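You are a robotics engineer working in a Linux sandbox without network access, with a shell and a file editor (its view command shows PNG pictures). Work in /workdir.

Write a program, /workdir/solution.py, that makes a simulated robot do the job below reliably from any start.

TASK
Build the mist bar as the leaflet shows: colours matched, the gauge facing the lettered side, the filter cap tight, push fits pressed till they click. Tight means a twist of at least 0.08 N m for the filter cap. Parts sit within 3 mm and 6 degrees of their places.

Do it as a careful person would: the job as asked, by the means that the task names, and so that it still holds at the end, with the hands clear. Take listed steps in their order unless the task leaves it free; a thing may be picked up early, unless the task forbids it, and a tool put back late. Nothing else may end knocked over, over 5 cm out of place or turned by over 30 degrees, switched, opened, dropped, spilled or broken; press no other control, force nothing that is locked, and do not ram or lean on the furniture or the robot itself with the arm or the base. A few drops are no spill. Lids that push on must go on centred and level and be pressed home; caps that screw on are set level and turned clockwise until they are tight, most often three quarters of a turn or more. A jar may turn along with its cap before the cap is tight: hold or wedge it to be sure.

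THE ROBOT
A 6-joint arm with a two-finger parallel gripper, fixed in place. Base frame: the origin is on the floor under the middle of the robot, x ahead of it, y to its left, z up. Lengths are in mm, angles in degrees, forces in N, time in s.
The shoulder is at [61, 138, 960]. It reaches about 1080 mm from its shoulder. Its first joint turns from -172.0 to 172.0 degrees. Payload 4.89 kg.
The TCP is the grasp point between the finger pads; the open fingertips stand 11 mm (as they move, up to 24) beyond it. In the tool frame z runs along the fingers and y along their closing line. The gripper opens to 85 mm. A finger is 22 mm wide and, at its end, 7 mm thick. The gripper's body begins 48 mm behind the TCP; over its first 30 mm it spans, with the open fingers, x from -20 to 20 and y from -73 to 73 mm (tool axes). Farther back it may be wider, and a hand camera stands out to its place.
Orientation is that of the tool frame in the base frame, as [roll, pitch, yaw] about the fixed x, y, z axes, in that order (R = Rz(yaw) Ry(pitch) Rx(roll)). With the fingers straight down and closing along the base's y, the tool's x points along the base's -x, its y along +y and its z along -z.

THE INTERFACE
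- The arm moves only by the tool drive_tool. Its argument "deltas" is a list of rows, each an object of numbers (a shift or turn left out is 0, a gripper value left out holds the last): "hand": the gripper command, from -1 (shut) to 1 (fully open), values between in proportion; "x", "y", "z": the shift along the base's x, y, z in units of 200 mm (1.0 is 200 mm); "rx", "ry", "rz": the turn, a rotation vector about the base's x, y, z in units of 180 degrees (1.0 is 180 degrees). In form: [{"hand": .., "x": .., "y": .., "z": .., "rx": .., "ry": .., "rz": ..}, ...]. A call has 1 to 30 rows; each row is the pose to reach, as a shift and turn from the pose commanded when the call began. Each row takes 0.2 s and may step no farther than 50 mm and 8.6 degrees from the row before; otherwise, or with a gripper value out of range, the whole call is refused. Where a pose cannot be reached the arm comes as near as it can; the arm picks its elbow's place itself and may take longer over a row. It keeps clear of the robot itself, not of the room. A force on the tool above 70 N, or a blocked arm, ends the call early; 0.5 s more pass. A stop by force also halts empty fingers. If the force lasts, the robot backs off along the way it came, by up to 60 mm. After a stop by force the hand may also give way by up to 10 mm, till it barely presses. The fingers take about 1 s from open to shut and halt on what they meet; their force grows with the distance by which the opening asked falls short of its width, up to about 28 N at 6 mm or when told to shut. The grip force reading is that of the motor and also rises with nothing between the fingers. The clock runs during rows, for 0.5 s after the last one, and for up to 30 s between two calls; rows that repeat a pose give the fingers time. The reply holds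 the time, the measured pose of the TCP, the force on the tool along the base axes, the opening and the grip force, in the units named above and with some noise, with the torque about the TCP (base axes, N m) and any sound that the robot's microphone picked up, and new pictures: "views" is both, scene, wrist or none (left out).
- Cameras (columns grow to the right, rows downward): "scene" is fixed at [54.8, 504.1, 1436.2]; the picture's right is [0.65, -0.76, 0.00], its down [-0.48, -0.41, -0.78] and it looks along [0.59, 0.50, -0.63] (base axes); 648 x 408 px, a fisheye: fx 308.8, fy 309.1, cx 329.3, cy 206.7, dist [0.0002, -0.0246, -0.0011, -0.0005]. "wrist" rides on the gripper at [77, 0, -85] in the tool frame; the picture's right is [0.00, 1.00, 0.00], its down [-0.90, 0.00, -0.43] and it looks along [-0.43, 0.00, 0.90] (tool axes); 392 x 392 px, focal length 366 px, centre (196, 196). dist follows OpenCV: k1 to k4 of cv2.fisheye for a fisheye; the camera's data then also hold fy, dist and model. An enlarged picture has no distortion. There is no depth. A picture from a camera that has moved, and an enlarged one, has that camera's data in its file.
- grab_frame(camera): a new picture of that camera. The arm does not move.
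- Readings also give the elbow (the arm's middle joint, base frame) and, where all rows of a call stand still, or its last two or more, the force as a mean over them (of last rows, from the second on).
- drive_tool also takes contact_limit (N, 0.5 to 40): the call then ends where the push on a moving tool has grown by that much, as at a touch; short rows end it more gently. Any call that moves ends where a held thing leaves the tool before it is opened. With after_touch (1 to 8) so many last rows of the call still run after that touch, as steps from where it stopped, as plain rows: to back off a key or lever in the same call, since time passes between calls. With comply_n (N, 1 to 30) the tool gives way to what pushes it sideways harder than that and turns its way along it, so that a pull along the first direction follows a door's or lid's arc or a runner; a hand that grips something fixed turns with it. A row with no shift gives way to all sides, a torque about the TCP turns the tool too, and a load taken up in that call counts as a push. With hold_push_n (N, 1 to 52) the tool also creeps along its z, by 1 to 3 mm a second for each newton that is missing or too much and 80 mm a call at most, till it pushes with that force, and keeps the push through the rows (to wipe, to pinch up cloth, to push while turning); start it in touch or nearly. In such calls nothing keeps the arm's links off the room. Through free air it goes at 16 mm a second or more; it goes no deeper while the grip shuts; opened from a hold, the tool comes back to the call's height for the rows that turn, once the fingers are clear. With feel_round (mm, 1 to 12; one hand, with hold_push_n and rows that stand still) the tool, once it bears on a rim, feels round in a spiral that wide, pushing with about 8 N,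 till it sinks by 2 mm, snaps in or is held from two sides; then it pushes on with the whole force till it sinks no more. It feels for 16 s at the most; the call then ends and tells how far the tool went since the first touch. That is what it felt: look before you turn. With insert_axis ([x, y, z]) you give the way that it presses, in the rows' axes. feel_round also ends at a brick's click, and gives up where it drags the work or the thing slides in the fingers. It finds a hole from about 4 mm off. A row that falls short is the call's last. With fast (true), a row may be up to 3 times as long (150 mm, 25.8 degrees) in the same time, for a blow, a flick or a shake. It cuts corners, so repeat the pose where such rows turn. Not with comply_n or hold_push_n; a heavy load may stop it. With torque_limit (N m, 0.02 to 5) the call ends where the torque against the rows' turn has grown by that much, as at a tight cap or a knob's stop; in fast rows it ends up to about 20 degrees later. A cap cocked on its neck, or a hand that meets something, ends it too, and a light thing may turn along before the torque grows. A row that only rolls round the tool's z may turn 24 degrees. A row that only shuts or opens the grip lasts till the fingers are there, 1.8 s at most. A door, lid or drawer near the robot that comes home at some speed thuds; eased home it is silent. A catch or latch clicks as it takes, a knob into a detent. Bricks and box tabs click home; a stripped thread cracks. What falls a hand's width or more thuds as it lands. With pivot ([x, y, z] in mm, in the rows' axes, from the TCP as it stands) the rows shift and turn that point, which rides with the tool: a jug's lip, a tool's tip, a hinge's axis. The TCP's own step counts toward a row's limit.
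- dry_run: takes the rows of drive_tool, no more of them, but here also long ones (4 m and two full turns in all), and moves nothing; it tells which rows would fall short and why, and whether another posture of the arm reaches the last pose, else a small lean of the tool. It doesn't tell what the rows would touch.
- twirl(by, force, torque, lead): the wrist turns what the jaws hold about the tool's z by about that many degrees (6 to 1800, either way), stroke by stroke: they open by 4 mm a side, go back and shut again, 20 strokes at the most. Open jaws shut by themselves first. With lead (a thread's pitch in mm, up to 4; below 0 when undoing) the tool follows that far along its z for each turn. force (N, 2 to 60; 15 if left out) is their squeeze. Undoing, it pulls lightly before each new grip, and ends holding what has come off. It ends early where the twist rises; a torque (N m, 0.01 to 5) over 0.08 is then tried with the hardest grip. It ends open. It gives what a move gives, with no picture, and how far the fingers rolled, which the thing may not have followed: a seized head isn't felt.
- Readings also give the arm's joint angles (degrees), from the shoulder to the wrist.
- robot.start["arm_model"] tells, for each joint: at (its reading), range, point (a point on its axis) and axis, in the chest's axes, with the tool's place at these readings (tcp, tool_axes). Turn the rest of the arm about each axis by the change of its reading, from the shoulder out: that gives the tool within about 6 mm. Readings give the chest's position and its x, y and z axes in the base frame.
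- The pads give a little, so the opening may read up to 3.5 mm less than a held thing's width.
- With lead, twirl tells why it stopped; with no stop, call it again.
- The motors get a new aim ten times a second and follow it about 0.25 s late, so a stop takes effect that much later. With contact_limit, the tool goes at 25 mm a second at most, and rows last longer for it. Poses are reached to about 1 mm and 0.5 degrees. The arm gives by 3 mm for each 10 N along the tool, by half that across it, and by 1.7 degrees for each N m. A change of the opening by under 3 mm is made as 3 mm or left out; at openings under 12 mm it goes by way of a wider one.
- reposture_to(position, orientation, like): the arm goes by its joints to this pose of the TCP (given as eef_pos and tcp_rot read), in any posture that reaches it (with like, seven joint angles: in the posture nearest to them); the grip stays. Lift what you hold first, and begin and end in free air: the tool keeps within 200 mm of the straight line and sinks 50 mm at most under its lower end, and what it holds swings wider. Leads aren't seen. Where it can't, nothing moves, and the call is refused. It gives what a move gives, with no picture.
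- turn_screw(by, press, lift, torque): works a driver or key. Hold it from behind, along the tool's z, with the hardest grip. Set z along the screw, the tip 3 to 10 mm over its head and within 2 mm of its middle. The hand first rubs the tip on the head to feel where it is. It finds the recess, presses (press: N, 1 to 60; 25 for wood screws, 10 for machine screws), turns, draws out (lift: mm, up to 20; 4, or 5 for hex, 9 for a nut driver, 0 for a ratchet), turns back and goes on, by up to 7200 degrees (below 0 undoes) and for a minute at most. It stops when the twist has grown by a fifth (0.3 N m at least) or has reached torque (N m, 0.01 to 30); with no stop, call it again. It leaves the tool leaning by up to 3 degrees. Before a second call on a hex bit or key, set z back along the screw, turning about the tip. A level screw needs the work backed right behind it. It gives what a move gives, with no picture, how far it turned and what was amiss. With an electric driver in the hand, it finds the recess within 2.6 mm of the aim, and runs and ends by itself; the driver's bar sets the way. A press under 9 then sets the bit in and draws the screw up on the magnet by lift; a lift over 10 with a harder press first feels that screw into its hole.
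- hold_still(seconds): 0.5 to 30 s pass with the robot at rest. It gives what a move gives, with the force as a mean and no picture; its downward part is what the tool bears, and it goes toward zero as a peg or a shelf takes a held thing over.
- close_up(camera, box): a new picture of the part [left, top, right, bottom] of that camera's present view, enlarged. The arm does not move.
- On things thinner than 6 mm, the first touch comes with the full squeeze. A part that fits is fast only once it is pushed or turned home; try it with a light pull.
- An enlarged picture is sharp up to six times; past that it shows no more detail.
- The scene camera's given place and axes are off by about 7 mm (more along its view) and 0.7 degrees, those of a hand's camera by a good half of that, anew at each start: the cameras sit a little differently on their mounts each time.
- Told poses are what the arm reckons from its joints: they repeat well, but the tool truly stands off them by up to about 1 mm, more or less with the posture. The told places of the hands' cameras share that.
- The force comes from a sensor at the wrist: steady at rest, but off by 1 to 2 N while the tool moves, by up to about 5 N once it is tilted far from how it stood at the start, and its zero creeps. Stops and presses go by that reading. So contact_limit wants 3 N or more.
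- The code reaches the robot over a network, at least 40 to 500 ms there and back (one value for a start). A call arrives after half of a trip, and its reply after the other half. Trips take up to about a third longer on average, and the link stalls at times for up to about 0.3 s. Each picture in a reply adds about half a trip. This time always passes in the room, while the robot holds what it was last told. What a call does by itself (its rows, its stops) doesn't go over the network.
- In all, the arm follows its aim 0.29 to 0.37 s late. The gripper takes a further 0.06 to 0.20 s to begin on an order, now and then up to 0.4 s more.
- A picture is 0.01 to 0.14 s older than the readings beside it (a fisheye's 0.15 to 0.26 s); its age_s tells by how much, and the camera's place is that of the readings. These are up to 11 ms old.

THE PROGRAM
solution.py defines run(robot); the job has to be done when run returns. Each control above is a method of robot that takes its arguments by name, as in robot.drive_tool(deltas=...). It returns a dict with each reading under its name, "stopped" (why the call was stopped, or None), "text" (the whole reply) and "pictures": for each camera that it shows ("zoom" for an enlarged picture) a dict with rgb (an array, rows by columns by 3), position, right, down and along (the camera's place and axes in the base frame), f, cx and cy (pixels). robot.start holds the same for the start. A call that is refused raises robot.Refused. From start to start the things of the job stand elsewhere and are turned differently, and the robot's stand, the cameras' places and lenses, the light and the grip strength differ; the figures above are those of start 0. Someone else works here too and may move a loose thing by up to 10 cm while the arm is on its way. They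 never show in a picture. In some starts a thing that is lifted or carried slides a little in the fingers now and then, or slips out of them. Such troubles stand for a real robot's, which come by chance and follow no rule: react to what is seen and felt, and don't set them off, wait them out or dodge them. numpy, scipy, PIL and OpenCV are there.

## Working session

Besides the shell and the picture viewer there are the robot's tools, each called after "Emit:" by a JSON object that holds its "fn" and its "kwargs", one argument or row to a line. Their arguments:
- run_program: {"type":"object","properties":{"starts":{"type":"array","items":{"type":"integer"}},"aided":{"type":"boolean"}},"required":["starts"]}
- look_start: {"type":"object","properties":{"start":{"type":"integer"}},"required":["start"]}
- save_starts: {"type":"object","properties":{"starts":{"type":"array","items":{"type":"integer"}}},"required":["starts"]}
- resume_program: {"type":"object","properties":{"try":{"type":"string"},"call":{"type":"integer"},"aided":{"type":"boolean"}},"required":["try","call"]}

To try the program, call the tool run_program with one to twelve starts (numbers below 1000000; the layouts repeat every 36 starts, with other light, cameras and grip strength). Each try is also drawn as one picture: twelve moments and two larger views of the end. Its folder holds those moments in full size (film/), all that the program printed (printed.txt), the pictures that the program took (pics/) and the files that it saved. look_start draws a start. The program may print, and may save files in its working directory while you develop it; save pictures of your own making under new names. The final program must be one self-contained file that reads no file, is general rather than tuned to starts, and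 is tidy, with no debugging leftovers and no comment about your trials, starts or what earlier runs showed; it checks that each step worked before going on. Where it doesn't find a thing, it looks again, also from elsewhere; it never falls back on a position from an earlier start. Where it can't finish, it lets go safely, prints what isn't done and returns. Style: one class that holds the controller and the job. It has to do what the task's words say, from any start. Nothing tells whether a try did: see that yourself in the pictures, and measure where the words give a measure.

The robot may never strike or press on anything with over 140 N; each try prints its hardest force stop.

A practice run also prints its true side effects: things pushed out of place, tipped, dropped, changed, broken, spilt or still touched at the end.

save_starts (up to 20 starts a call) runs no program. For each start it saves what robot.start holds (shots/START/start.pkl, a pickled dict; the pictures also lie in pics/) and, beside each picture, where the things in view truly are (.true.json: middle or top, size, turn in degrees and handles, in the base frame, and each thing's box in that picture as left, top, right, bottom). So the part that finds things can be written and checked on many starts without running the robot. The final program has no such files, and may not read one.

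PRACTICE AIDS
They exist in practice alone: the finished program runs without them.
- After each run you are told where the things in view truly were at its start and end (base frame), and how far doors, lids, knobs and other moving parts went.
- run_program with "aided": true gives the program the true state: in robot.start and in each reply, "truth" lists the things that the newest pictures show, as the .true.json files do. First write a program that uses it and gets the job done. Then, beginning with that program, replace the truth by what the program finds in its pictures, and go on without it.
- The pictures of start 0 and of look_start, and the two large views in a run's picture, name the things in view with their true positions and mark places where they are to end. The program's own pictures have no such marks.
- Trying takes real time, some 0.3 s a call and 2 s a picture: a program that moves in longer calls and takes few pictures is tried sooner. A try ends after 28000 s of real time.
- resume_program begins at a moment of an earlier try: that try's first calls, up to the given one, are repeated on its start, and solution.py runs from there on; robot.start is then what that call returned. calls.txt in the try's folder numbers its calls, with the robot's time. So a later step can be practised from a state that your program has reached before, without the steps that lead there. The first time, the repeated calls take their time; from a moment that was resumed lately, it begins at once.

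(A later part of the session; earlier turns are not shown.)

```bash
cd /workdir && sed -n 420,800p final.py
```

```text
    for cloud in clouds:
        hull = cv2.convexHull(np.round(project(view, cloud) * 8).astype(np.int32))
        cv2.fillConvexPoly(mask, hull, 1, shift=3)
    return mask


def silhouette(view, things):
    return paint(view, [apply(T, cloud) for thing, T in things for cloud, _ in thing.bands])


def plane_grid(frame, half_x, half_y, step):
    x, y = np.meshgrid(np.arange(-half_x, half_x + 1e-6, step), np.arange(-half_y, half_y + 1e-6, step))
    return apply(frame, np.dstack([x, y, 0 * x]))


def ramp(value, no, yes):
    return np.clip(2 * (value - no) / (yes - no) - 1, -1, 1).astype(np.float32)


def hues(view):
    """Red over green and green over blue, as logarithms: shadows drop out of them."""
    r, g, b = np.log(view.smooth + 10).transpose(2, 0, 1)
    return np.dstack([r - g, g - b])


def evidence(view, colour, wood=BOARD_HUES):
    """For each pixel, from -1 to 1: does it show that colour?  The board's hues set the white balance."""
    rg, gb = (hues(view) - wood + BOARD_HUES).transpose(2, 0, 1)
    signs = {'red': [(rg - gb, 0.1, 0.45)],
             'blue': [(rg + gb, 0.08, -0.22)],
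             'green': [(rg, -0.02, -0.25), (gb, -0.1, 0.05)],
             'yellow': [(gb, 0.45, 0.75), (rg, 0.65, 0.45)],
             'brass': [(gb, 0.38, 0.6), (rg, 0.7, 0.5)],
             'wood': [(rg + gb, 0.38, 0.48), (rg, 0.55, 0.45), (gb, 0.6, 0.5), (rg, 0.05, 0.12)],
             'grey': [(rg + gb, 0.48, 0.3), (rg + gb, -0.2, -0.02), (rg, -0.15, -0.05),
                      (view.smooth[..., 0], 254, 244)]}
    return np.min([ramp(*sign) for sign in signs[colour]], 0)


# ---------------------------------------------------------------- fitting outlines

def buried(thing, points):
    hit = np.zeros(points.shape[:-1], bool)
    for s in thing.solids:
        q = apply(inverse(s.frame), points)
        radius = np.interp(np.arctan2(q[..., 1], q[..., 0]), s.bearings, s.radii, period=2 * np.pi)
        hit |= ((length(q[..., :2]) < radius * np.interp(q[..., 2], s.height, s.scale) - 0.3)
                & (q[..., 2] > s.height[0] + 0.2) & (q[..., 2] < s.height[-1] - 0.2))
    return hit


def outline(view, thing, T, land):
    """Which edge samples of the thing show in the view: silhouettes and seams that nothing hides."""
    eye = view.camera[:3, 3]
    sight = unit(apply(inverse(T), eye) - thing.points)
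    left, right = (thing.left * sight).sum(1) > 0, (thing.right * sight).sum(1) > 0
    index = np.flatnonzero((left != right) | (left & thing.seam))
    pixels = project(view, apply(T, thing.points[index]))
    framed = ((pixels > 4) & (pixels < view.size - 5)).all(1)
    index, (columns, rows) = index[framed], np.round(pixels[framed]).astype(int).T
    index = index[view.fingers[rows, columns] == 0]
    rays = thing.points[index, None] + sight[index, None] * np.arange(0.7, 45, 1.2)[:, None]
    index = index[~buried(thing, rays).any(1)]
    return index if land is None else index[~out_of_sight(land, apply(T, thing.points[index]), eye)]


def find_edges(view, thing, T, index, reach):
    """Looks across the outline, `reach` mm each way, for the edge that the picture shows."""
    points = apply(T, thing.points[index])
    pixels, scale = project(view, points), scale_at(view, points)
    along = unit(project(view, points + 0.1 * thing.tangents[index] @ T[:3, :3].T) - pixels)
    across = np.column_stack([along[:, 1], -along[:, 0]])
    width = max(reach * np.median(scale), 2.5)
    steps = np.arange(-width - 1, width + 1.01, 0.5)
    line = np.clip(pixels[:, None] + across[:, None] * steps[:, None], 0, view.size - 1)
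    steps = steps[2:-2]
    contrast, sharp = (length(p[:, 4:] - p[:, :-4]) for p in (sample(view.tint, line), sample(view.rgb, line)))
    best = (contrast * np.exp(-0.5 * (steps / width) ** 2)).argmax(1)
    sharp *= abs(steps - steps[best][:, None]) < 2.1
    sharp = np.maximum(sharp - 0.6 * sharp.max(1, keepdims=True), 0) + 1e-9
    offset = (sharp * steps).sum(1) / sharp.sum(1)
    seen = contrast[np.arange(len(best)), best] > 0.04
    return Record(view=view, points=thing.points[index], pixels=pixels + across * offset[:, None],
                  across=across / scale[:, None], weight=thing.span[index] * seen, span=thing.span[index])


def fit(views, thing, start, leeway, reaches, land=None, mount=None):
    """Moves a pose till the thing's outline lies on the edges in the views.

    `leeway` tells how far the start may be off (x, y, z and the turns about them).  With `mount`, the camera's
    seat on the hand is solved for too.  The quality is the share of the outline that lies on an edge.
    """
    centre = shift(*apply(start, thing.centre))
    leeway = np.array(list(leeway) + ([] if mount is None else [5, 5, 5, 0.6, 0.6, 0.6]), float)

    def settle(x):
        seat = None if mount is None else mount @ shift(*x[6:9]) @ turn(*x[9:])
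        for view in views if mount is not None else ():
            view.camera = view.told @ seat
        return centre @ shift(*x[:3]) @ turn(*x[3:6]) @ inverse(centre) @ start, seat

    def misses(x):
        T = settle(x)[0]
        return np.concatenate([((project(e.view, apply(T, e.points)) - e.pixels) * e.across).sum(1) for e in edges])

    x, quality, shown = np.zeros(len(leeway)), 0.0, 0.0
    for reach in reaches:
        T = settle(x)[0]
        outlines = [(view, outline(view, thing, T, land)) for view in views]
        edges = [find_edges(view, thing, T, index, reach) for view, index in outlines if len(index) > 5]
        if not edges:
            quality = 0.0
            break
        miss, weight = misses(x), np.concatenate([e.weight for e in edges])
        slope = np.stack([(misses(x + 0.01 * d) - miss) / 0.01 for d in np.eye(len(x))], 1)
        step, noise = np.zeros_like(x), 0.2 + 0.3 * reach
        for _ in range(4):
            trust = weight / noise ** 2 / (1 + ((miss + slope @ step) / (0.3 * reach)) ** 2)
            step = -np.linalg.solve(slope.T @ (slope * trust[:, None]) + np.diag(leeway ** -2.0),
                                    slope.T @ (trust * miss) + x / leeway ** 2)
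        x, shown = x + step, sum(e.span.sum() for e in edges)
        quality = (weight * np.exp(-((miss + slope @ step) / (0.5 * reach)) ** 2)).sum() / shown
    T, seat = settle(x)
    return Record(pose=T, mount=seat, quality=quality, shown=shown)


# ---------------------------------------------------------------- finding things

def ring_match(image, step):
    """How well each place in a top view, `step` mm to the pixel, matches one of the manifold's rings."""
    distance = length(plane_grid(np.eye(4), 20, 20, step))
    ring, around = (distance > 7) & (distance < 12.5), (distance > 16) & (distance < 20.5)
    return cv2.filter2D(image, -1, (ring / ring.sum() - around / around.sum()).astype(np.float32) / 2)


def spot_manifold(view, heights):
    """The likeliest manifold in the view: a red and a blue ring on a metal bar, level at one of the heights."""
    step, best = 2.5, Record(score=-np.inf)
    colours = [evidence(view, colour) for colour in ('red', 'blue')] + [ramp(abs(hues(view).sum(2)), 0.45, 0.15)]

    def ahead(image, yaw, x):
        offset = -x / step * turn(z=yaw)[:2, 0]
        return cv2.warpAffine(image, np.column_stack([np.eye(2), offset]), image.shape[::-1])

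    for z in heights:
        grid = plane_grid(shift(*on_plane(view, view.size / 2, z)), 450, 450, step)
        red, blue, metal = (sample(image, project(view, grid), -1.0) for image in colours)
        red, blue, metal = ring_match(red, step), ring_match(blue, step), cv2.blur(metal, (7, 7))
        for yaw in range(0, 360, 3):
            score = (np.minimum(ahead(red, yaw, RINGS['red']), ahead(blue, yaw, RINGS['blue']))
                     + 0.1 * (metal + sum(ahead(metal, yaw, x) for x in (-50, 50, 100))))
            if score.max() > best.score:
                origin = grid[np.unravel_index(score.argmax(), score.shape)]
                best = Record(score=score.max(), pose=shift(*origin) @ turn(z=yaw))
    return best


def sight_rings(views, manifold):
    """The manifold's pose and the camera's seat on the hand, roughly, from the middles of the red and blue rings."""
    sightings = []
    for view, colour in product(views, ('red', 'blue')):
        grid = plane_grid(manifold @ shift(x=RINGS[colour]), 50, 50, 1)
        match = ring_match(sample(evidence(view, colour), project(view, grid), -1.0), 1)
        if match.max() > 0.5:
            sightings.append((view, RINGS[colour], project(view, grid[match > match.max() - 0.02].mean(0))))

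    def settle(x):
        return shift(*x[:3]) @ manifold @ turn(z=x[3]), shift(*x[4:7]) @ turn(*x[7:])

    def misses(x):
        (T, mount), offsets = settle(x), [x / (15, 15, 20, 4, 8, 8, 8, 1, 1, 1)]
        for view, along, pixel in sightings:
            view.camera = view.told @ mount
            offsets.append((project(view, (T @ shift(x=along))[:3, 3]) - pixel) / 2)
        return np.concatenate(offsets)

    return settle(least_squares(misses, np.zeros(10), loss='soft_l1').x)


def spot_board(views, manifold):
    """The board under the manifold: the rectangle of its size that is lighter than what lies around it."""
    step, best = 3.0, Record(score=-1.0)
    half_x, half_y = (round(half / step) for half in BOARD_HALF)
    middle = manifold[:3, 3] - MANIFOLD_HEIGHT * UP
    for yaw in azimuth(middle) - 90 + np.arange(-45, 45, 1.0):
        frame = shift(*middle) @ turn(z=yaw)
        grid = plane_grid(frame, 660, 330, step)
        rises, count = np.zeros((2,) + grid.shape[:2], np.float32), 1e-3
        for view in views:
            light = sample(np.where(view.fingers, np.nan, 4 * view.tint[..., 2]), project(view, grid), np.nan)
            slopes = np.clip(np.gradient(light), -0.04, 0.04)
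            rises, count = rises + np.nan_to_num(slopes), count + np.isfinite(slopes)
        long_sides = cv2.blur(rises[0] / count[0], (2 * half_x, 1))
        short_sides = cv2.blur(rises[1] / count[1], (1, 2 * half_y))
        score = (np.roll(long_sides, half_y, 0) - np.roll(long_sides, -half_y, 0)
                 + np.roll(short_sides, half_x, 1) - np.roll(short_sides, -half_x, 1)) / 0.16
        score, grid = (a[half_y:-half_y, half_x:-half_x] for a in (score, grid))
        if score.max() > best.score:
            centre = grid[np.unravel_index(score.argmax(), score.shape)]
            best = Record(score=score.max(), pose=shift(*centre) @ turn(z=yaw))
    return best


def board_hues(views, board):
    grid = plane_grid(board, *BOARD_HALF, 5)
    seen = np.concatenate([sample(np.where((view.fingers | (view.smooth[..., 0] > 245))[..., None], np.nan, hues(view)),
                                  project(view, grid), np.nan).reshape(-1, 2) for view in views])
    return np.nanmedian(seen, 0)


def agreement(views, images, grid):
    """The mean of the images at the points of the grid, over the views that show them."""
    values = np.array([sample(image, project(view, grid), np.nan) for view, image in zip(views, images)])
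    return np.nansum(values, 0) / (np.isfinite(values).sum(0) + 0.3)


def bench_outline(views, board, wood):
    """The corners of the wooden top round the board: the rectangle in which the wood ends most sharply."""
    images = [np.where(view.fingers, np.nan, evidence(view, 'wood', wood)) for view in views]
    best, step = Record(sharpness=-1.0), 2.0
    for yaw in np.arange(-12, 12.1, 0.5):
        frame = board @ shift(z=-BOARD_THICKNESS) @ turn(z=yaw)
        reaches, sharpness = [], 0.0
        for side, (out, along) in enumerate([BOARD_HALF, BOARD_HALF[::-1]] * 2):
            strip = frame @ turn(z=90 * side) @ shift(x=out + SURROUND / 2)
            profile = agreement(views, images, plane_grid(strip, SURROUND / 2, along, step)).mean(0)
            drop = profile[:-4] - profile[4:]
            edge = np.append(drop > 0.2, True).argmax()
            reaches.append(out + step * (edge + 4))
            sharpness += drop.max() ** 2
        if sharpness > best.sharpness:
            right, far, left, near = reaches
            corners = np.array([(right, far, 0), (-left, far, 0), (-left, -near, 0), (right, -near, 0)])
            best = Record(sharpness=sharpness, corners=apply(frame, corners))
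    return best.corners


def unexplained(view, bench, things):
    """Where the view shows the bench top, clear of the fingers and of the things that are known."""
    rim = np.concatenate([np.linspace(a, b, 12) for a, b in zip(bench.corners, np.roll(bench.corners, 1, 0))])
    rim = rim[(rim - view.camera[:3, 3]) @ view.camera[:3, 2] > 40]
    scale = scale_at(view, on_plane(view, view.size / 2, bench.board[2, 3]))
    taken = spread_out(silhouette(view, things) | view.fingers, 2 + int(2.5 * scale))
    return (paint(view, [rim]) > 0) & (taken == 0)


def find_blobs(views, bench, things, colours):
    """Places on the bench where the views agree on a colour that the known things don't account for."""
    masks, blobs = [unexplained(view, bench, things) for view in views], []
    grids = [plane_grid(bench.board @ shift(z=z), *np.add(BOARD_HALF, SURROUND), 2) for z in (-4, 8, 20, 36, 52)]
    for colour in colours:
        images = [np.where(mask, evidence(view, colour, bench.wood), np.nan) for view, mask in zip(views, masks)]
        scores = np.array([cv2.GaussianBlur(agreement(views, images, grid), (0, 0), 2) for grid in grids])
        best = scores.max(0)
        for row, column in np.argwhere((best == spread_out(best, 8)) & (best > 0.05)):
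            blobs.append(Record(colour=colour, score=best[row, column],
                                point=grids[scores[:, row, column].argmax()][row, column]))
    return sorted(blobs, key=lambda blob: -blob.score)


def coarse(view, images, point):
    """The view and its images at about a pixel to the mm."""
    size = np.maximum(view.size * min(1 / scale_at(view, point), 1), 32).astype(int)
    ratio = size[0] / view.size[0]
    small = Record(camera=view.camera, f=view.f * ratio, centre=(view.centre + 0.5) * ratio - 0.5, size=size)
    return small, [cv2.resize(image, tuple(size), interpolation=cv2.INTER_AREA) for image in images]


def stencils(view, thing, T):
    body, brass = (paint(view, [apply(T, cloud[::3]) for cloud, material in thing.bands if material == wanted])
                   for wanted in ('body', 'brass'))
    return body.astype(np.float32), (brass > body).astype(np.float32)


def appraise(found, part, shots, board):
    """Adds to a fit how well it covers the part's colours, and its merit, which is less where it can't rest so."""
    layers = [pair for small, images in shots for pair in zip(images, stencils(small, part.shape, found.pose))]
    gain = sum((image * stencil).sum() for image, stencil in layers)
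    found.cover = gain / (1 + sum((abs(image) * stencil).sum() for image, stencil in layers))
    points = apply(inverse(board) @ found.pose, part.shape.points)
    sunk = (np.where((abs(points[:, :2]) + 4 < BOARD_HALF).all(1), 0, -BOARD_THICKNESS) - points[:, 2]).max()
    upended = not part.stands and found.pose[2, 2] < -0.7
    found.merit, found.part = gain * (0.2 + found.quality) / max(1, sunk / 2, 10 * upended), part
    return found


def spill(found, shots):
    """From 0 to 1: how far the part's colour goes on around it, as it does with a patch of something bigger."""
    around = []
    for small, (image, _) in shots:
        mask = sum(stencils(small, found.part.shape, found.pose)).astype(np.uint8)
        around += list(image[spread_out(mask, 7) > spread_out(mask, 2)])
    return min(1 + sum(around) / (1 + len(around)), 1)


def colour_shots(views, part, point, bench, things):
    masks = [unexplained(view, bench, things) for view in views]
    return [coarse(view, [mask * evidence(view, c, bench.wood) for c in (part.colour, 'brass')], point)
            for view, mask in zip(views, masks)]


def recognise(views, part, point, bench, land, things):
    """The pose near the point in which the part best explains the views: by its colours, then by its edges."""
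    thing, shots = part.shape, colour_shots(views, part, point, bench, things)
    levels = bench.board[2, 3] + np.arange(-6, 72, 2.5)
    grid = np.concatenate([plane_grid(shift(*point[:2], z), 27, 27, 1.5) for z in levels])
    pixels, support = [project(small, grid) for small, _ in shots], land.wide[cells(land.board, grid)]

    def guess(T):
        score = 0
        for (small, images), at in zip(shots, pixels):
            masks = stencils(small, thing, shift(*on_plane(small, small.size // 2, point[2])) @ T)
            x, y, w, h = cv2.boundingRect(sum(masks).astype(np.uint8))
            score += sample(sum(cv2.filter2D(image, -1, mask[y:y + h, x:x + w], anchor=(w // 2, h // 2),
                                             borderType=cv2.BORDER_CONSTANT)
                                for image, mask in zip(images, masks) if mask.any()),
                            at + (x + w // 2, y + h // 2) - small.size // 2)
        low = grid[..., 2] + apply(T, thing.points)[:, 2].min()
        score = np.where((low > bench.board[2, 3] - BOARD_THICKNESS - 3) & (low < support + 6), score, -np.inf)
        return score.max(), shift(*grid.reshape(-1, 3)[score.argmax()]) @ T

    fits = []
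    for tilt, spin in product((0, 24, 48, 70, 90, 110, 132) + (156, 180) * part.stands, part.looks):
        bearings = np.linspace(0, 360, max(1, round(24 * np.sin(np.radians(tilt)))), endpoint=False)
        start = max((guess(turn(z=b) @ turn(y=tilt) @ turn(z=spin) @ shift(*-thing.centre)) for b in bearings),
                    key=lambda pair: pair[0])[1]
        starts = [start @ turn(z=phase) for phase in part.phases] + [start @ end_over_end(thing)] * (tilt == 90)
        fits += [fit(views, thing, T, (4, 4, 4, 15, 15, 15), (4, 3, 2, 1.2), land) for T in starts]
    fits = sorted((appraise(found, part, shots, bench.board) for found in fits), key=lambda found: -found.merit)
    fits = [fit(views, thing, found.pose, (4, 4, 4, 15, 15, 15), (3, 2, 1.5, 1, 0.7), land) for found in fits[:3]]
    best = max((appraise(found, part, shots, bench.board) for found in fits), key=lambda found: found.merit)
    best.trust = (best.quality - 0.25 * spill(best, shots)) * (best.cover > 0.05)
    return best


def settled(thing, T, board):
    """The pose, set square on the board or the bench where it nearly is so."""
    up, centre = T[2, :3], shift(*thing.centre)
    square = unit(np.where(abs(up) < 0.09, 0, up))
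    T = T @ centre @ turn(*np.degrees(np.cross(square, up))) @ inverse(centre)
    low = apply(T, thing.points)[:, 2].min() - board[2, 3]
    return next((shift(z=level - low) @ T for level in (0, -BOARD_THICKNESS) if abs(level - low) < 3), T)


def face_forward(gauge, views, board):
    """The gauge's pose with -y out of its face: the dial is much whiter than the bench, the back is darker."""
    votes = 0.0
    for view, side in product(views, (1, -1)):
        face = gauge @ DIAL @ turn(x=90 * side) @ shift(z=9)
        facing = unit(view.camera[:3, 3] - face[:3, 3]) @ face[:3, 2]
        dial, around = (np.nanmedian(sample(view.smooth[..., 2], project(view, grid), np.nan)) for grid in
                        (plane_grid(face, 11, 11, 1), plane_grid(shift(*face[:2, 3], board[2, 3]), 45, 45, 3)))
        votes += side * max(facing, 0) * np.clip(np.nan_to_num(np.log(dial / around)), -0.5, 0.5)
    return gauge if votes > -0.03 else gauge @ turn(z=180)


# ---------------------------------------------------------------- choosing grasps

def raised(T, height):
    return shift(z=height) @ T


def in_batches(function, poses):
    return np.concatenate([function(poses[k:k + 100]) for k in range(0, len(poses), 100)] + [np.zeros(0)])


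def lookalikes(part, T):
    """The poses in which the part looks as it does at T; a round part's begin with its y level."""
    first = np.degrees(np.arctan2(T[2, 1], T[2, 0])) if part.step < 45 else 0
    flips = [np.eye(4)] + [end_over_end(part.shape)] * part.reversible
    return np.array([T @ turn(z=first + spin) @ flip for spin in range(0, 360, part.step) for flip in flips])


def pinches(part, T):
    """Grasps from above in any direction: good enough to take the part out of a tight or a far place."""
    thing, heading, grasps = part.shape, np.degrees(np.arctan2(T[1, 2], T[0, 2])), []
    for along, yaw, lean in product((-0.35, 0, 0.35), range(0, 360, 15), (-40, -20, 0, 20, 40)):
        anchor = apply(T, thing.centre + along * thing.radius * UP)
        frame = inverse(T) @ shift(*anchor) @ turn(z=heading + yaw) @ turn(y=lean) @ DOWN
        points = apply(inverse(frame), thing.skin[::3])
        for side, depth in product((-8, -5, 0, 5, 8), (3, 5.5)):
```

```bash
cd /workdir && sed -n 800,1180p final.py
```

```text
        for side, depth in product((-8, -5, 0, 5, 8), (3, 5.5)):
            inside = np.minimum(PAD_HALF_WIDTH - abs(points[:, 0] - side), depth - points[:, 2])
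            under, inside = points[inside > 0], inside[inside > 0]
            if len(under) < 20:
                continue
            low, high = under[:, 1].min(), under[:, 1].max()
            touches = [under[:, 1] < low + 0.4, under[:, 1] > high - 0.4]
            hold = min(inside[touch].max() for touch in touches)
            a, b = (under[touch].mean(0) for touch in touches)
            askew, width = length((a - b)[::2]) / (high - low), round(high - low)
            if hold > 2.4 and askew < 0.45 and 14 < width < FULL_GAP - 7:
                grasps.append(Record(pose=frame @ shift(side, (low + high) / 2, depth - fingertip(width)), width=width,
                                     cost=2 + 6 / hold + 6 * askew, rough=True))
    return grasps


def hand_cost(tools, width, without, within):
    """What it costs to open and shut the hand at these poses (inf where it can't), and how wide to open it.

    The terrain is given without the part and with it.
    """
    q = np.nan_to_num(arm(tools)[0])
    tilt, skew = angle(tools[:, :3, 2], -UP), abs(angle(tools[:, :3, 1], UP) - 90)
    cost = (tilt / 45) ** 2 + skew / 12 + (q[:, 5] / 150) ** 4 + np.maximum(25 - q[:, 2], 0) / 15
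    free = np.flatnonzero((tilt < 72) & (skew < 33) & reachable(tools) & reachable(raised(tools, 55)))
    free = free[arm_headroom(without, tools[free]) > 0]
    shut = hand_points(width)
    for points in (shut[::41], shut[::7], shut):
        free = free[in_batches(lambda T: headroom(without, 'near', T, points), tools[free]) > 1]
    best, opening = np.full(len(tools), np.inf), np.zeros(len(tools))
    for slack, surcharge in ((16, 0), (9, 1.0)):
        gap = min(width + slack, FULL_GAP)
        hand = hand_points(gap)
        room = in_batches(lambda T: headroom(within, 'near', T, hand), tools[free])
        index, room = free[room > 1], room[room > 1]
        margin = in_batches(lambda T: headroom(without, 'wide', T, hand), tools[index])
        total = cost[index] + surcharge + np.maximum(4 - room, 0) / 3 + np.clip(1 - margin, 0, 2.5)
        better = total < best[index]
        best[index[better]], opening[index[better]] = total[better], gap
        free = free[best[free] > cost[free] + 1.0]
    return best, opening


def holds(part, grasps, T, board, things):
    """For each grasp, the best way to use it on the part at T: its cost, the part's pose and the opening."""
    without, within = terrain(board, things), terrain(board, things + [(part.shape, T)])
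    poses, widths = lookalikes(part, T), np.array([grasp.width for grasp in grasps])
    tools = poses @ np.array([grasp.pose for grasp in grasps])[:, None]
    cost, opening = np.zeros((2,) + tools.shape[:2])
    for width in set(widths):
        group = widths == width
        results = hand_cost(tools[group].reshape(-1, 4, 4), width, without, within)
        cost[group], opening[group] = (result.reshape(-1, len(poses)) for result in results)
    best = cost.argmin(1)
    return Record(cost=cost.min(1), poses=poses[best], openings=opening[np.arange(len(best)), best])


def free_spots(land, near):
    """Two open places on the board, within easy reach and not far from a point."""
    grid = plane_grid(land.board, *BOARD_HALF, 4)
    clear = np.pad(land.wide[cells(land.board, grid)] < land.board[2, 3] + 1, 1)
    room = 4 * cv2.distanceTransform(clear.astype(np.uint8), cv2.DIST_L2, 3)[1:-1, 1:-1]
    merit = np.minimum(room, 65) - abs(length(grid - SHOULDER) - 680) / 12 - length(grid - near) / 40
    merit[room < 38] -= 100
    first = grid.reshape(-1, 3)[merit.argmax()]
    merit[length(grid - first) < 150] = -np.inf
    return [first, grid.reshape(-1, 3)[merit.argmax()]]


def resting_poses(part, spot):
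    """The ways in which the part can be laid down at the spot."""
    lying = [turn(z=azimuth(spot) + bearing) @ turn(x=side) for bearing in range(0, 360, 45)
             for side in ((90, -90) if part.step == 360 else (90,))]
    poses = [T @ shift(*-part.shape.centre) for T in lying + [np.eye(4)] * part.stands]
    return [shift(*spot - apply(T, part.shape.points)[:, 2].min() * UP) @ T for T in poses]


def next_hop(costs, grasp_costs):
    """From the first stop, the next stop and the grasp on the cheapest way to the last one, and that way's cost."""
    hops = costs[:, None] + costs + grasp_costs
    fares = hops.min(2) + 4
    rest = np.append(fares[:-1, -1], 0)
    for _ in range(2):
        rest = np.minimum(rest, (fares + rest).min(1))
    stop = 1 + (fares[0] + rest)[1:].argmin()
    return stop, hops[0, stop].argmin(), fares[0, stop] + rest[stop]


def plan_move(part, T, seat, board, things, sockets, jitter):
    """The next move of a part on its way from T to its seat: a grasp, and where to put the part with it.

    On the way it may be laid on the board; the gauge may also stand loose in its port or in an empty socket.
    """
    def upright(places, first=0):
        return [place @ turn(z=spin) for place in places for spin in range(first, 360, 30) if part.shape is GAUGE]

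    def cheapest(grasps, halts):
        stops = [T, *halts, goal]
        options = [holds(part, grasps, stop, board, things) for stop in stops]
        grasp_costs = np.array([grasp.cost for grasp in grasps]) + jitter(len(grasps))
        costs = np.array([option.cost for option in options])
        seated = [length((stop - seat)[:2, 3]) < 3 for stop in stops]
        costs[np.ix_(seated, [grasp.rough for grasp in grasps])] = np.inf
        stop, k, cost = next_hop(costs, grasp_costs)
        start, end = (Record(pose=o.poses[k], opening=o.openings[k]) for o in (options[0], options[stop]))
        return Record(grasp=grasps[k], start=start, end=end, cost=cost, final=stop == len(stops) - 1,
                      on_manifold=seated[stop], useful=np.isfinite(costs).any(0))

    goal, in_port = raised(seat, part.short), upright([raised(seat, 1)], 30)
    plan = cheapest(part.grasps, [])
    if plan.cost > 13 and in_port:
        plan = cheapest(part.grasps, in_port)
    if plan.cost > 13:
        rough = pinches(part, T)
        costs = holds(part, rough, T, board, things).cost + [grasp.cost for grasp in rough]
        grasps = list(compress(part.grasps, plan.useful)) + [rough[k] for k in np.argsort(costs)[:120]]
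        near, other = (resting_poses(part, spot) + in_port for spot in free_spots(terrain(board, things), T[:3, 3]))
        for halts, enough in ((near, 13 if plan.final else 20), (other, 20), (near + upright(sockets), 40)):
            if plan.cost > enough:
                plan = min(plan, cheapest(grasps, halts), key=lambda option: option.cost)
    return plan if np.isfinite(plan.cost) else None


# ---------------------------------------------------------------- the controller and the job

BENCH_HEIGHTS = (720, 745, 770, 795, 820)
SLIDES = [(0, 0, 0), (0, 3, 0), (0, 3, 6), (0, 3, -6), (3, 2, 0), (-3, 2, 0), (0, 0, 6), (0, 0, -6), (0, 6, 0)]
BEARINGS = (40, 15, 65, -10, 90, -35, 115, -60)
SWEEPS = ((600, 0.8), (680, 0.7), (510, 0.6))  # how far out the camera goes, and how good a match must be
ENTERED = 7.0  # a part that comes this near to its seat is past the rim


class MistBarBuilder:
    def __init__(self, robot):
        self.robot, self.reply = robot, robot.start
        self.opening, self.mount = FULL_GAP, np.eye(4)
        self.board = self.bench = self.manifold = self.held = None
        self.loose, self.mounted, self.sockets, self.maps = {}, [], [], {}
        self.clicked, self.zero, self.misses = False, np.zeros(3), 0
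        self.dice = np.random.default_rng(0)

    # ------------------------------------------------------------ moving

    def note(self, reply):
        self.reply = reply
        self.clicked |= any(line.startswith('heard') and ('snap' in line or 'click' in line)
                            for line in reply['text'].splitlines())
        return reply

    def tool(self):
        return pose(self.reply['eef_pos'], Rotation.from_euler('xyz', self.reply['tcp_rot'], degrees=True).as_matrix())

    def drive(self, path, **options):
        """Runs through the poses, reckoned from where the tool is.  False if something stopped it."""
        origin = self.tool()
        for first in range(0, len(path), 30):
            rows = [dict(zip(('x', 'y', 'z', 'rx', 'ry', 'rz'),
                             map(float, [*(T[:3, 3] - origin[:3, 3]) / 200, *rotation_between(origin, T) / 180])),
                         hand=float(2 * self.opening / FULL_GAP - 1)) for T in path[first:first + 30]]
            reply = self.note(self.robot.drive_tool(deltas=rows, **options))
            if reply['stopped'] or 'out of reach' in reply['text']:
                return False
            origin = path[first + len(rows) - 1]
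        return True

    def move(self, goal, step=25.0, **options):
        return self.drive(straight(self.tool(), goal, step) + [goal], **options)

    def set_opening(self, gap):
        self.opening = min(gap, FULL_GAP)
        self.drive([self.tool()] * 2)

    def things(self, without=()):
        poses = {name: self.manifold @ PARTS[name].seat for name in self.mounted} | self.loose
        parts = [(PARTS[name].shape, T) for name, T in poses.items() if name not in without]
        return [(MANIFOLD, self.manifold)] + parts

    def land(self, without=()):
        things = self.things(without)
        key = b''.join(T.tobytes() for _, T in things) + self.board.tobytes()
        if key not in self.maps:
            self.maps = dict(list(self.maps.items())[-1:])
            self.maps[key] = terrain(self.board, things)
        return self.maps[key]

    def cloud(self):
        """Points on the hand and on what it holds, in the tool frame."""
        other = hand_points(self.opening) if self.held is None else apply(self.held.pose, self.held.shape.skin[::7])
        return np.concatenate([hand_points(self.reply['finger_gap']), other])

    def travel(self, goal):
        """Goes up, over and down to the goal, no higher than the things on the way call for."""
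        start, step = self.tool(), 42.0 if self.held is None else 25.0
        z = max(start[2, 3], goal[2, 3])
        path = swing(start, goal, z, step)
        if self.board is not None:
            land = self.land()
            for _ in range(2):
                z += max(0, 15 - headroom(land, 'wide', path, self.cloud()).min(), -arm_headroom(land, path).min())
                path = swing(start, goal, z, step)
        marks = [start, path[0], *path, path[-1], goal, goal]
        return self.drive([T for a, b in zip(marks, marks[1:]) for T in straight(a, b, 1.15 * step)])

    # ------------------------------------------------------------ looking

    def picture(self, point=None, radius=None):
        """The wrist camera's view, or an enlargement of what lies within the radius of the point."""
        if point is None:
            picture = self.robot.grab_frame(camera='wrist')['pictures']['wrist']
        else:
            lens = self.robot.start['pictures']['wrist']
            whole = Record(camera=self.tool() @ CAMERA @ self.mount, f=lens['f'], centre=(lens['cx'], lens['cy']))
            size = len(lens['rgb'])
            half = np.clip(radius * scale_at(whole, point), size / 12, size / 2)
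            centre = np.clip(project(whole, point), half, size - half)
            box = [float(edge) for edge in np.round([*centre - half, *centre + half], 2)]
            picture = self.robot.close_up(camera='wrist', box=box)['pictures']['zoom']
        return make_view(picture, self.mount, self.reply['finger_gap'])

    def wide_view(self):
        """The whole picture, with what the hand holds masked like the fingers."""
        view = self.picture()
        if self.held is not None:
            view.fingers |= spread_out(silhouette(view, [(self.held.shape, self.tool() @ self.held.pose)]), 4)
        return view

    def viewpoints(self, point, distance, leans, aside=0):
        """Free tool poses from which the camera looks at the point, or by turns to its sides, and their wrist rolls."""
        options = list(product(range(-150, 151, 15), leans))
        poses = np.array([turn(z=azimuth(point)) @ turn(y=-out) @ turn(x=side) @ turn(z=180 + roll) @ DOWN
                          for roll, (out, side) in options])
        cameras = poses @ CAMERA
        offsets = np.resize([aside, -aside], (len(poses), 1)) * cameras[:, :3, 0]
        poses[:, :3, 3] = point + offsets - distance * cameras[:, :3, 2] - cameras[:, :3, 3]
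        land, cloud = self.land(), self.cloud()[::3]
        _, y, z = np.moveaxis(apply(inverse(self.board) @ poses, cloud), 2, 0)
        off_leaflet = (y < 215 + z / 4) | (z > 290)
        free = (reachable(poses) & (headroom(land, 'wide', poses, cloud) > 25) & (arm_headroom(land, poses) > 0)
                & (off_leaflet & (z > 90)).all(1))
        return poses[free], np.array([roll for roll, _ in options])[free]

    def lookouts(self, point, distance, count, slant=30):
        """Poses for `count` steep and open views of the point, from well different directions.

        The longer a search has been in vain, the more the directions are varied.
        """
        poses, rolls = self.viewpoints(point, distance, list(product((-20, 0, 15, 30, 45), (-15, 0, 15))))
        if not len(poses):
            return self.lookouts(point, distance + 40, count) if distance < 600 else []
        sight, land = (poses @ CAMERA)[:, :3, 2], self.land(list(self.loose))
        around = point + 12 * np.r_[np.eye(3), -np.eye(3)[:2]]
        hidden = np.array([out_of_sight(land, around, point - distance * s).mean() for s in sight])
        cost = (np.maximum(angle(sight, -UP) - slant, 0) / 15 + angle(poses[:, :3, 2], -UP) / 60 + abs(rolls) / 200
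                + 3 * hidden + self.dice.uniform(0, 0.4 * self.misses, len(poses)))
        apart = 4 * np.maximum(1 - angle(sight[:, None], sight) / 45, 0)
        if count == 1:
            return [poses[cost.argmin()]]
        pair = np.unravel_index((cost[:, None] + cost + apart).argmin(), apart.shape)
        return sorted(poses[list(pair)], key=lambda T: length(rotation_between(self.tool(), T)))

    def overview(self, bearing, radius):
        self.travel(shift(*polar(bearing, radius, 1230)) @ turn(z=bearing + 180) @ DOWN @ turn(y=5))
        return self.picture()

    def find_bench(self, radius, standard):
        """Finds the manifold from high up, then the board under it."""
        for bearing in BEARINGS:
            view = self.overview(bearing, radius)
            spot = spot_manifold(view, BENCH_HEIGHTS)
            if spot.score > standard:
                found = fit([view], MANIFOLD, spot.pose, (5, 5, 15, 0.01, 0.01, 3), (6, 4, 3, 2, 2))
                middle = found.pose[:3, 3]
                behind = np.clip(length((middle - SHOULDER)[:2]) - 200, 450, 680)
                views = [view] + [self.overview(azimuth(middle) + side, behind) for side in (-22, 22)]
                board = spot_board(views, found.pose)
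                if board.score > standard - 0.1:
                    self.manifold, self.board = found.pose, board.pose
                    return True
        return False

    def calibrate(self):
        """Solves for the camera's seat on the hand and the manifold's pose from many views of the rings."""
        middle = apply(self.manifold, RING_ROW.centre)
        poses, rolls = self.viewpoints(middle, 270, list(product((-25, 0, 25, 45), (-30, 0, 30))), aside=55)
        keep = (angle((poses @ CAMERA)[:, :3, 2], -UP) < 55) & (abs(rolls) < 130)
        poses, rolls = poses[keep], rolls[keep]
        chosen = [np.argmin(abs(rolls) + angle(poses[:, :3, 2], -UP))]
        while len(chosen) < 9:
            likeness = np.einsum('aij,bij,j->ab', poses[:, :3, :3], poses[chosen, :3, :3], [1, 1, 4])
            chosen.append(likeness.max(1).argmin())
        views = []
        for k in sorted(chosen, key=lambda k: rolls[k]):
            self.travel(poses[k])
            views.append(self.picture(middle, 90))
        rough, mount = sight_rings(views, self.manifold)
        fine = fit(views, RING_ROW, rough, (3, 3, 3, 0.01, 0.01, 2), (5, 4, 3, 2, 1, 1, 0.7), mount=mount)
        if fine.quality < 0.5:
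            return False
        self.manifold, self.mount = fine.pose, fine.mount
        self.board[2, 3] = self.manifold[2, 3] - MANIFOLD_HEIGHT
        return True

    def look_over(self, points, slant=15, distance=440):
        """A wide view of each of the points."""
        views, self.opening = [], FULL_GAP if self.held is None else self.opening
        for point in points:
            for T in self.lookouts(point, distance, 1, slant):
                self.travel(T)
                views.append(self.wide_view())
        return views

    def stations(self, columns):
        """Points whose wide views cover the board and the bench round it."""
        xs = np.linspace(-345, 345, columns)
        return apply(self.board, np.array([(x, -150, 0) for x in xs] + [(x, 90, 0) for x in xs[::-1]]))

    def look_closely(self, point, radius=55):
        views, self.opening = [], FULL_GAP
        for T in self.lookouts(point, 250, 2):
            self.travel(T)
            views.append(self.picture(point, radius))
        return views

    def get_bearings(self):
        """Finds the bench and the manifold, calibrates the camera and takes stock of the parts."""
        if not any(self.find_bench(*sweep) and self.calibrate() for sweep in SWEEPS):
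            return False
        views = self.look_over(self.stations(4))
        self.board = fit(views, BOARD, self.board, (8, 8, 0.01, 0.01, 0.01, 2), (12, 8, 5, 3, 2, 2), self.land()).pose
        wood = board_hues(views, self.board)
        self.bench = Record(board=self.board, wood=wood, corners=bench_outline(views, self.board, wood))
        self.take_stock(views)
        self.sockets = [pose(T[:3, 3]) for name, T in self.loose.items() if 'riser' in name and T[2, 2] > 0.98]
        return True

    def missing(self):
        return [part for name, part in PARTS.items() if name not in self.loose and name not in self.mounted]

    def take_stock(self, views, on_manifold=False):
        """Looks closely at whatever in the views may be a missing part, beside the manifold or also on it."""
        def known():
            return self.things()[1:] if on_manifold else self.things()

        barren = []
        for blob in find_blobs(views, self.bench, known(), {part.colour for part in self.missing()}):
            explained = any(length(apply(T, thing.skin) - blob.point).min() < 9 for thing, T in known())
            seen = any(other.colour == blob.colour and length((other.point - blob.point)[:2]) < 22 for other in barren)
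            wanted = any(part.colour == blob.colour for part in self.missing())
            if wanted and not (explained or seen) and len(barren) < 16 and not self.identify(blob, known()):
                barren.append(blob)

    def identify(self, blob, known):
        """Finds out which part the blob is and how it lies.  False if it is none."""
        views = self.look_closely(blob.point)
        if not views:
            return False
        rivals = [part for name, part in PARTS.items() if part.colour == blob.colour and name not in self.mounted]
        found = max((recognise(views, part, blob.point, self.bench, self.land(), known) for part in rivals),
                    key=lambda found: found.merit)
        if found.trust < (0.45 if self.misses < 4 else 0.35):
            return False
        self.register(found.part, found.pose, views)
        return True

    def register(self, part, T, views):
        T = settled(part.shape, T, self.board)
        self.loose[part.name] = face_forward(T, views, self.board) if part.shape is GAUGE else T

    def search_top(self, part):
        """Looks for a part on the manifold's top by its edges alone, as a grey one has the colour of the metal."""
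        for x in (-100, 0, 100):
            views = self.look_at_manifold(np.array([x, 0, 15]))
            spots = plane_grid(self.manifold @ shift(x=x), 48, 18, 6).reshape(-1, 3)
            found = max((fit(views, part.shape, T, (4, 4, 0.5, 1, 1, 15), (4, 3, 2, 1))
                         for spot in spots for T in resting_poses(part, spot)), key=lambda found: found.quality)
            if found.quality > 0.6:
                self.register(part, found.pose, views)
                return True
        return False

    def search(self, part, near):
```

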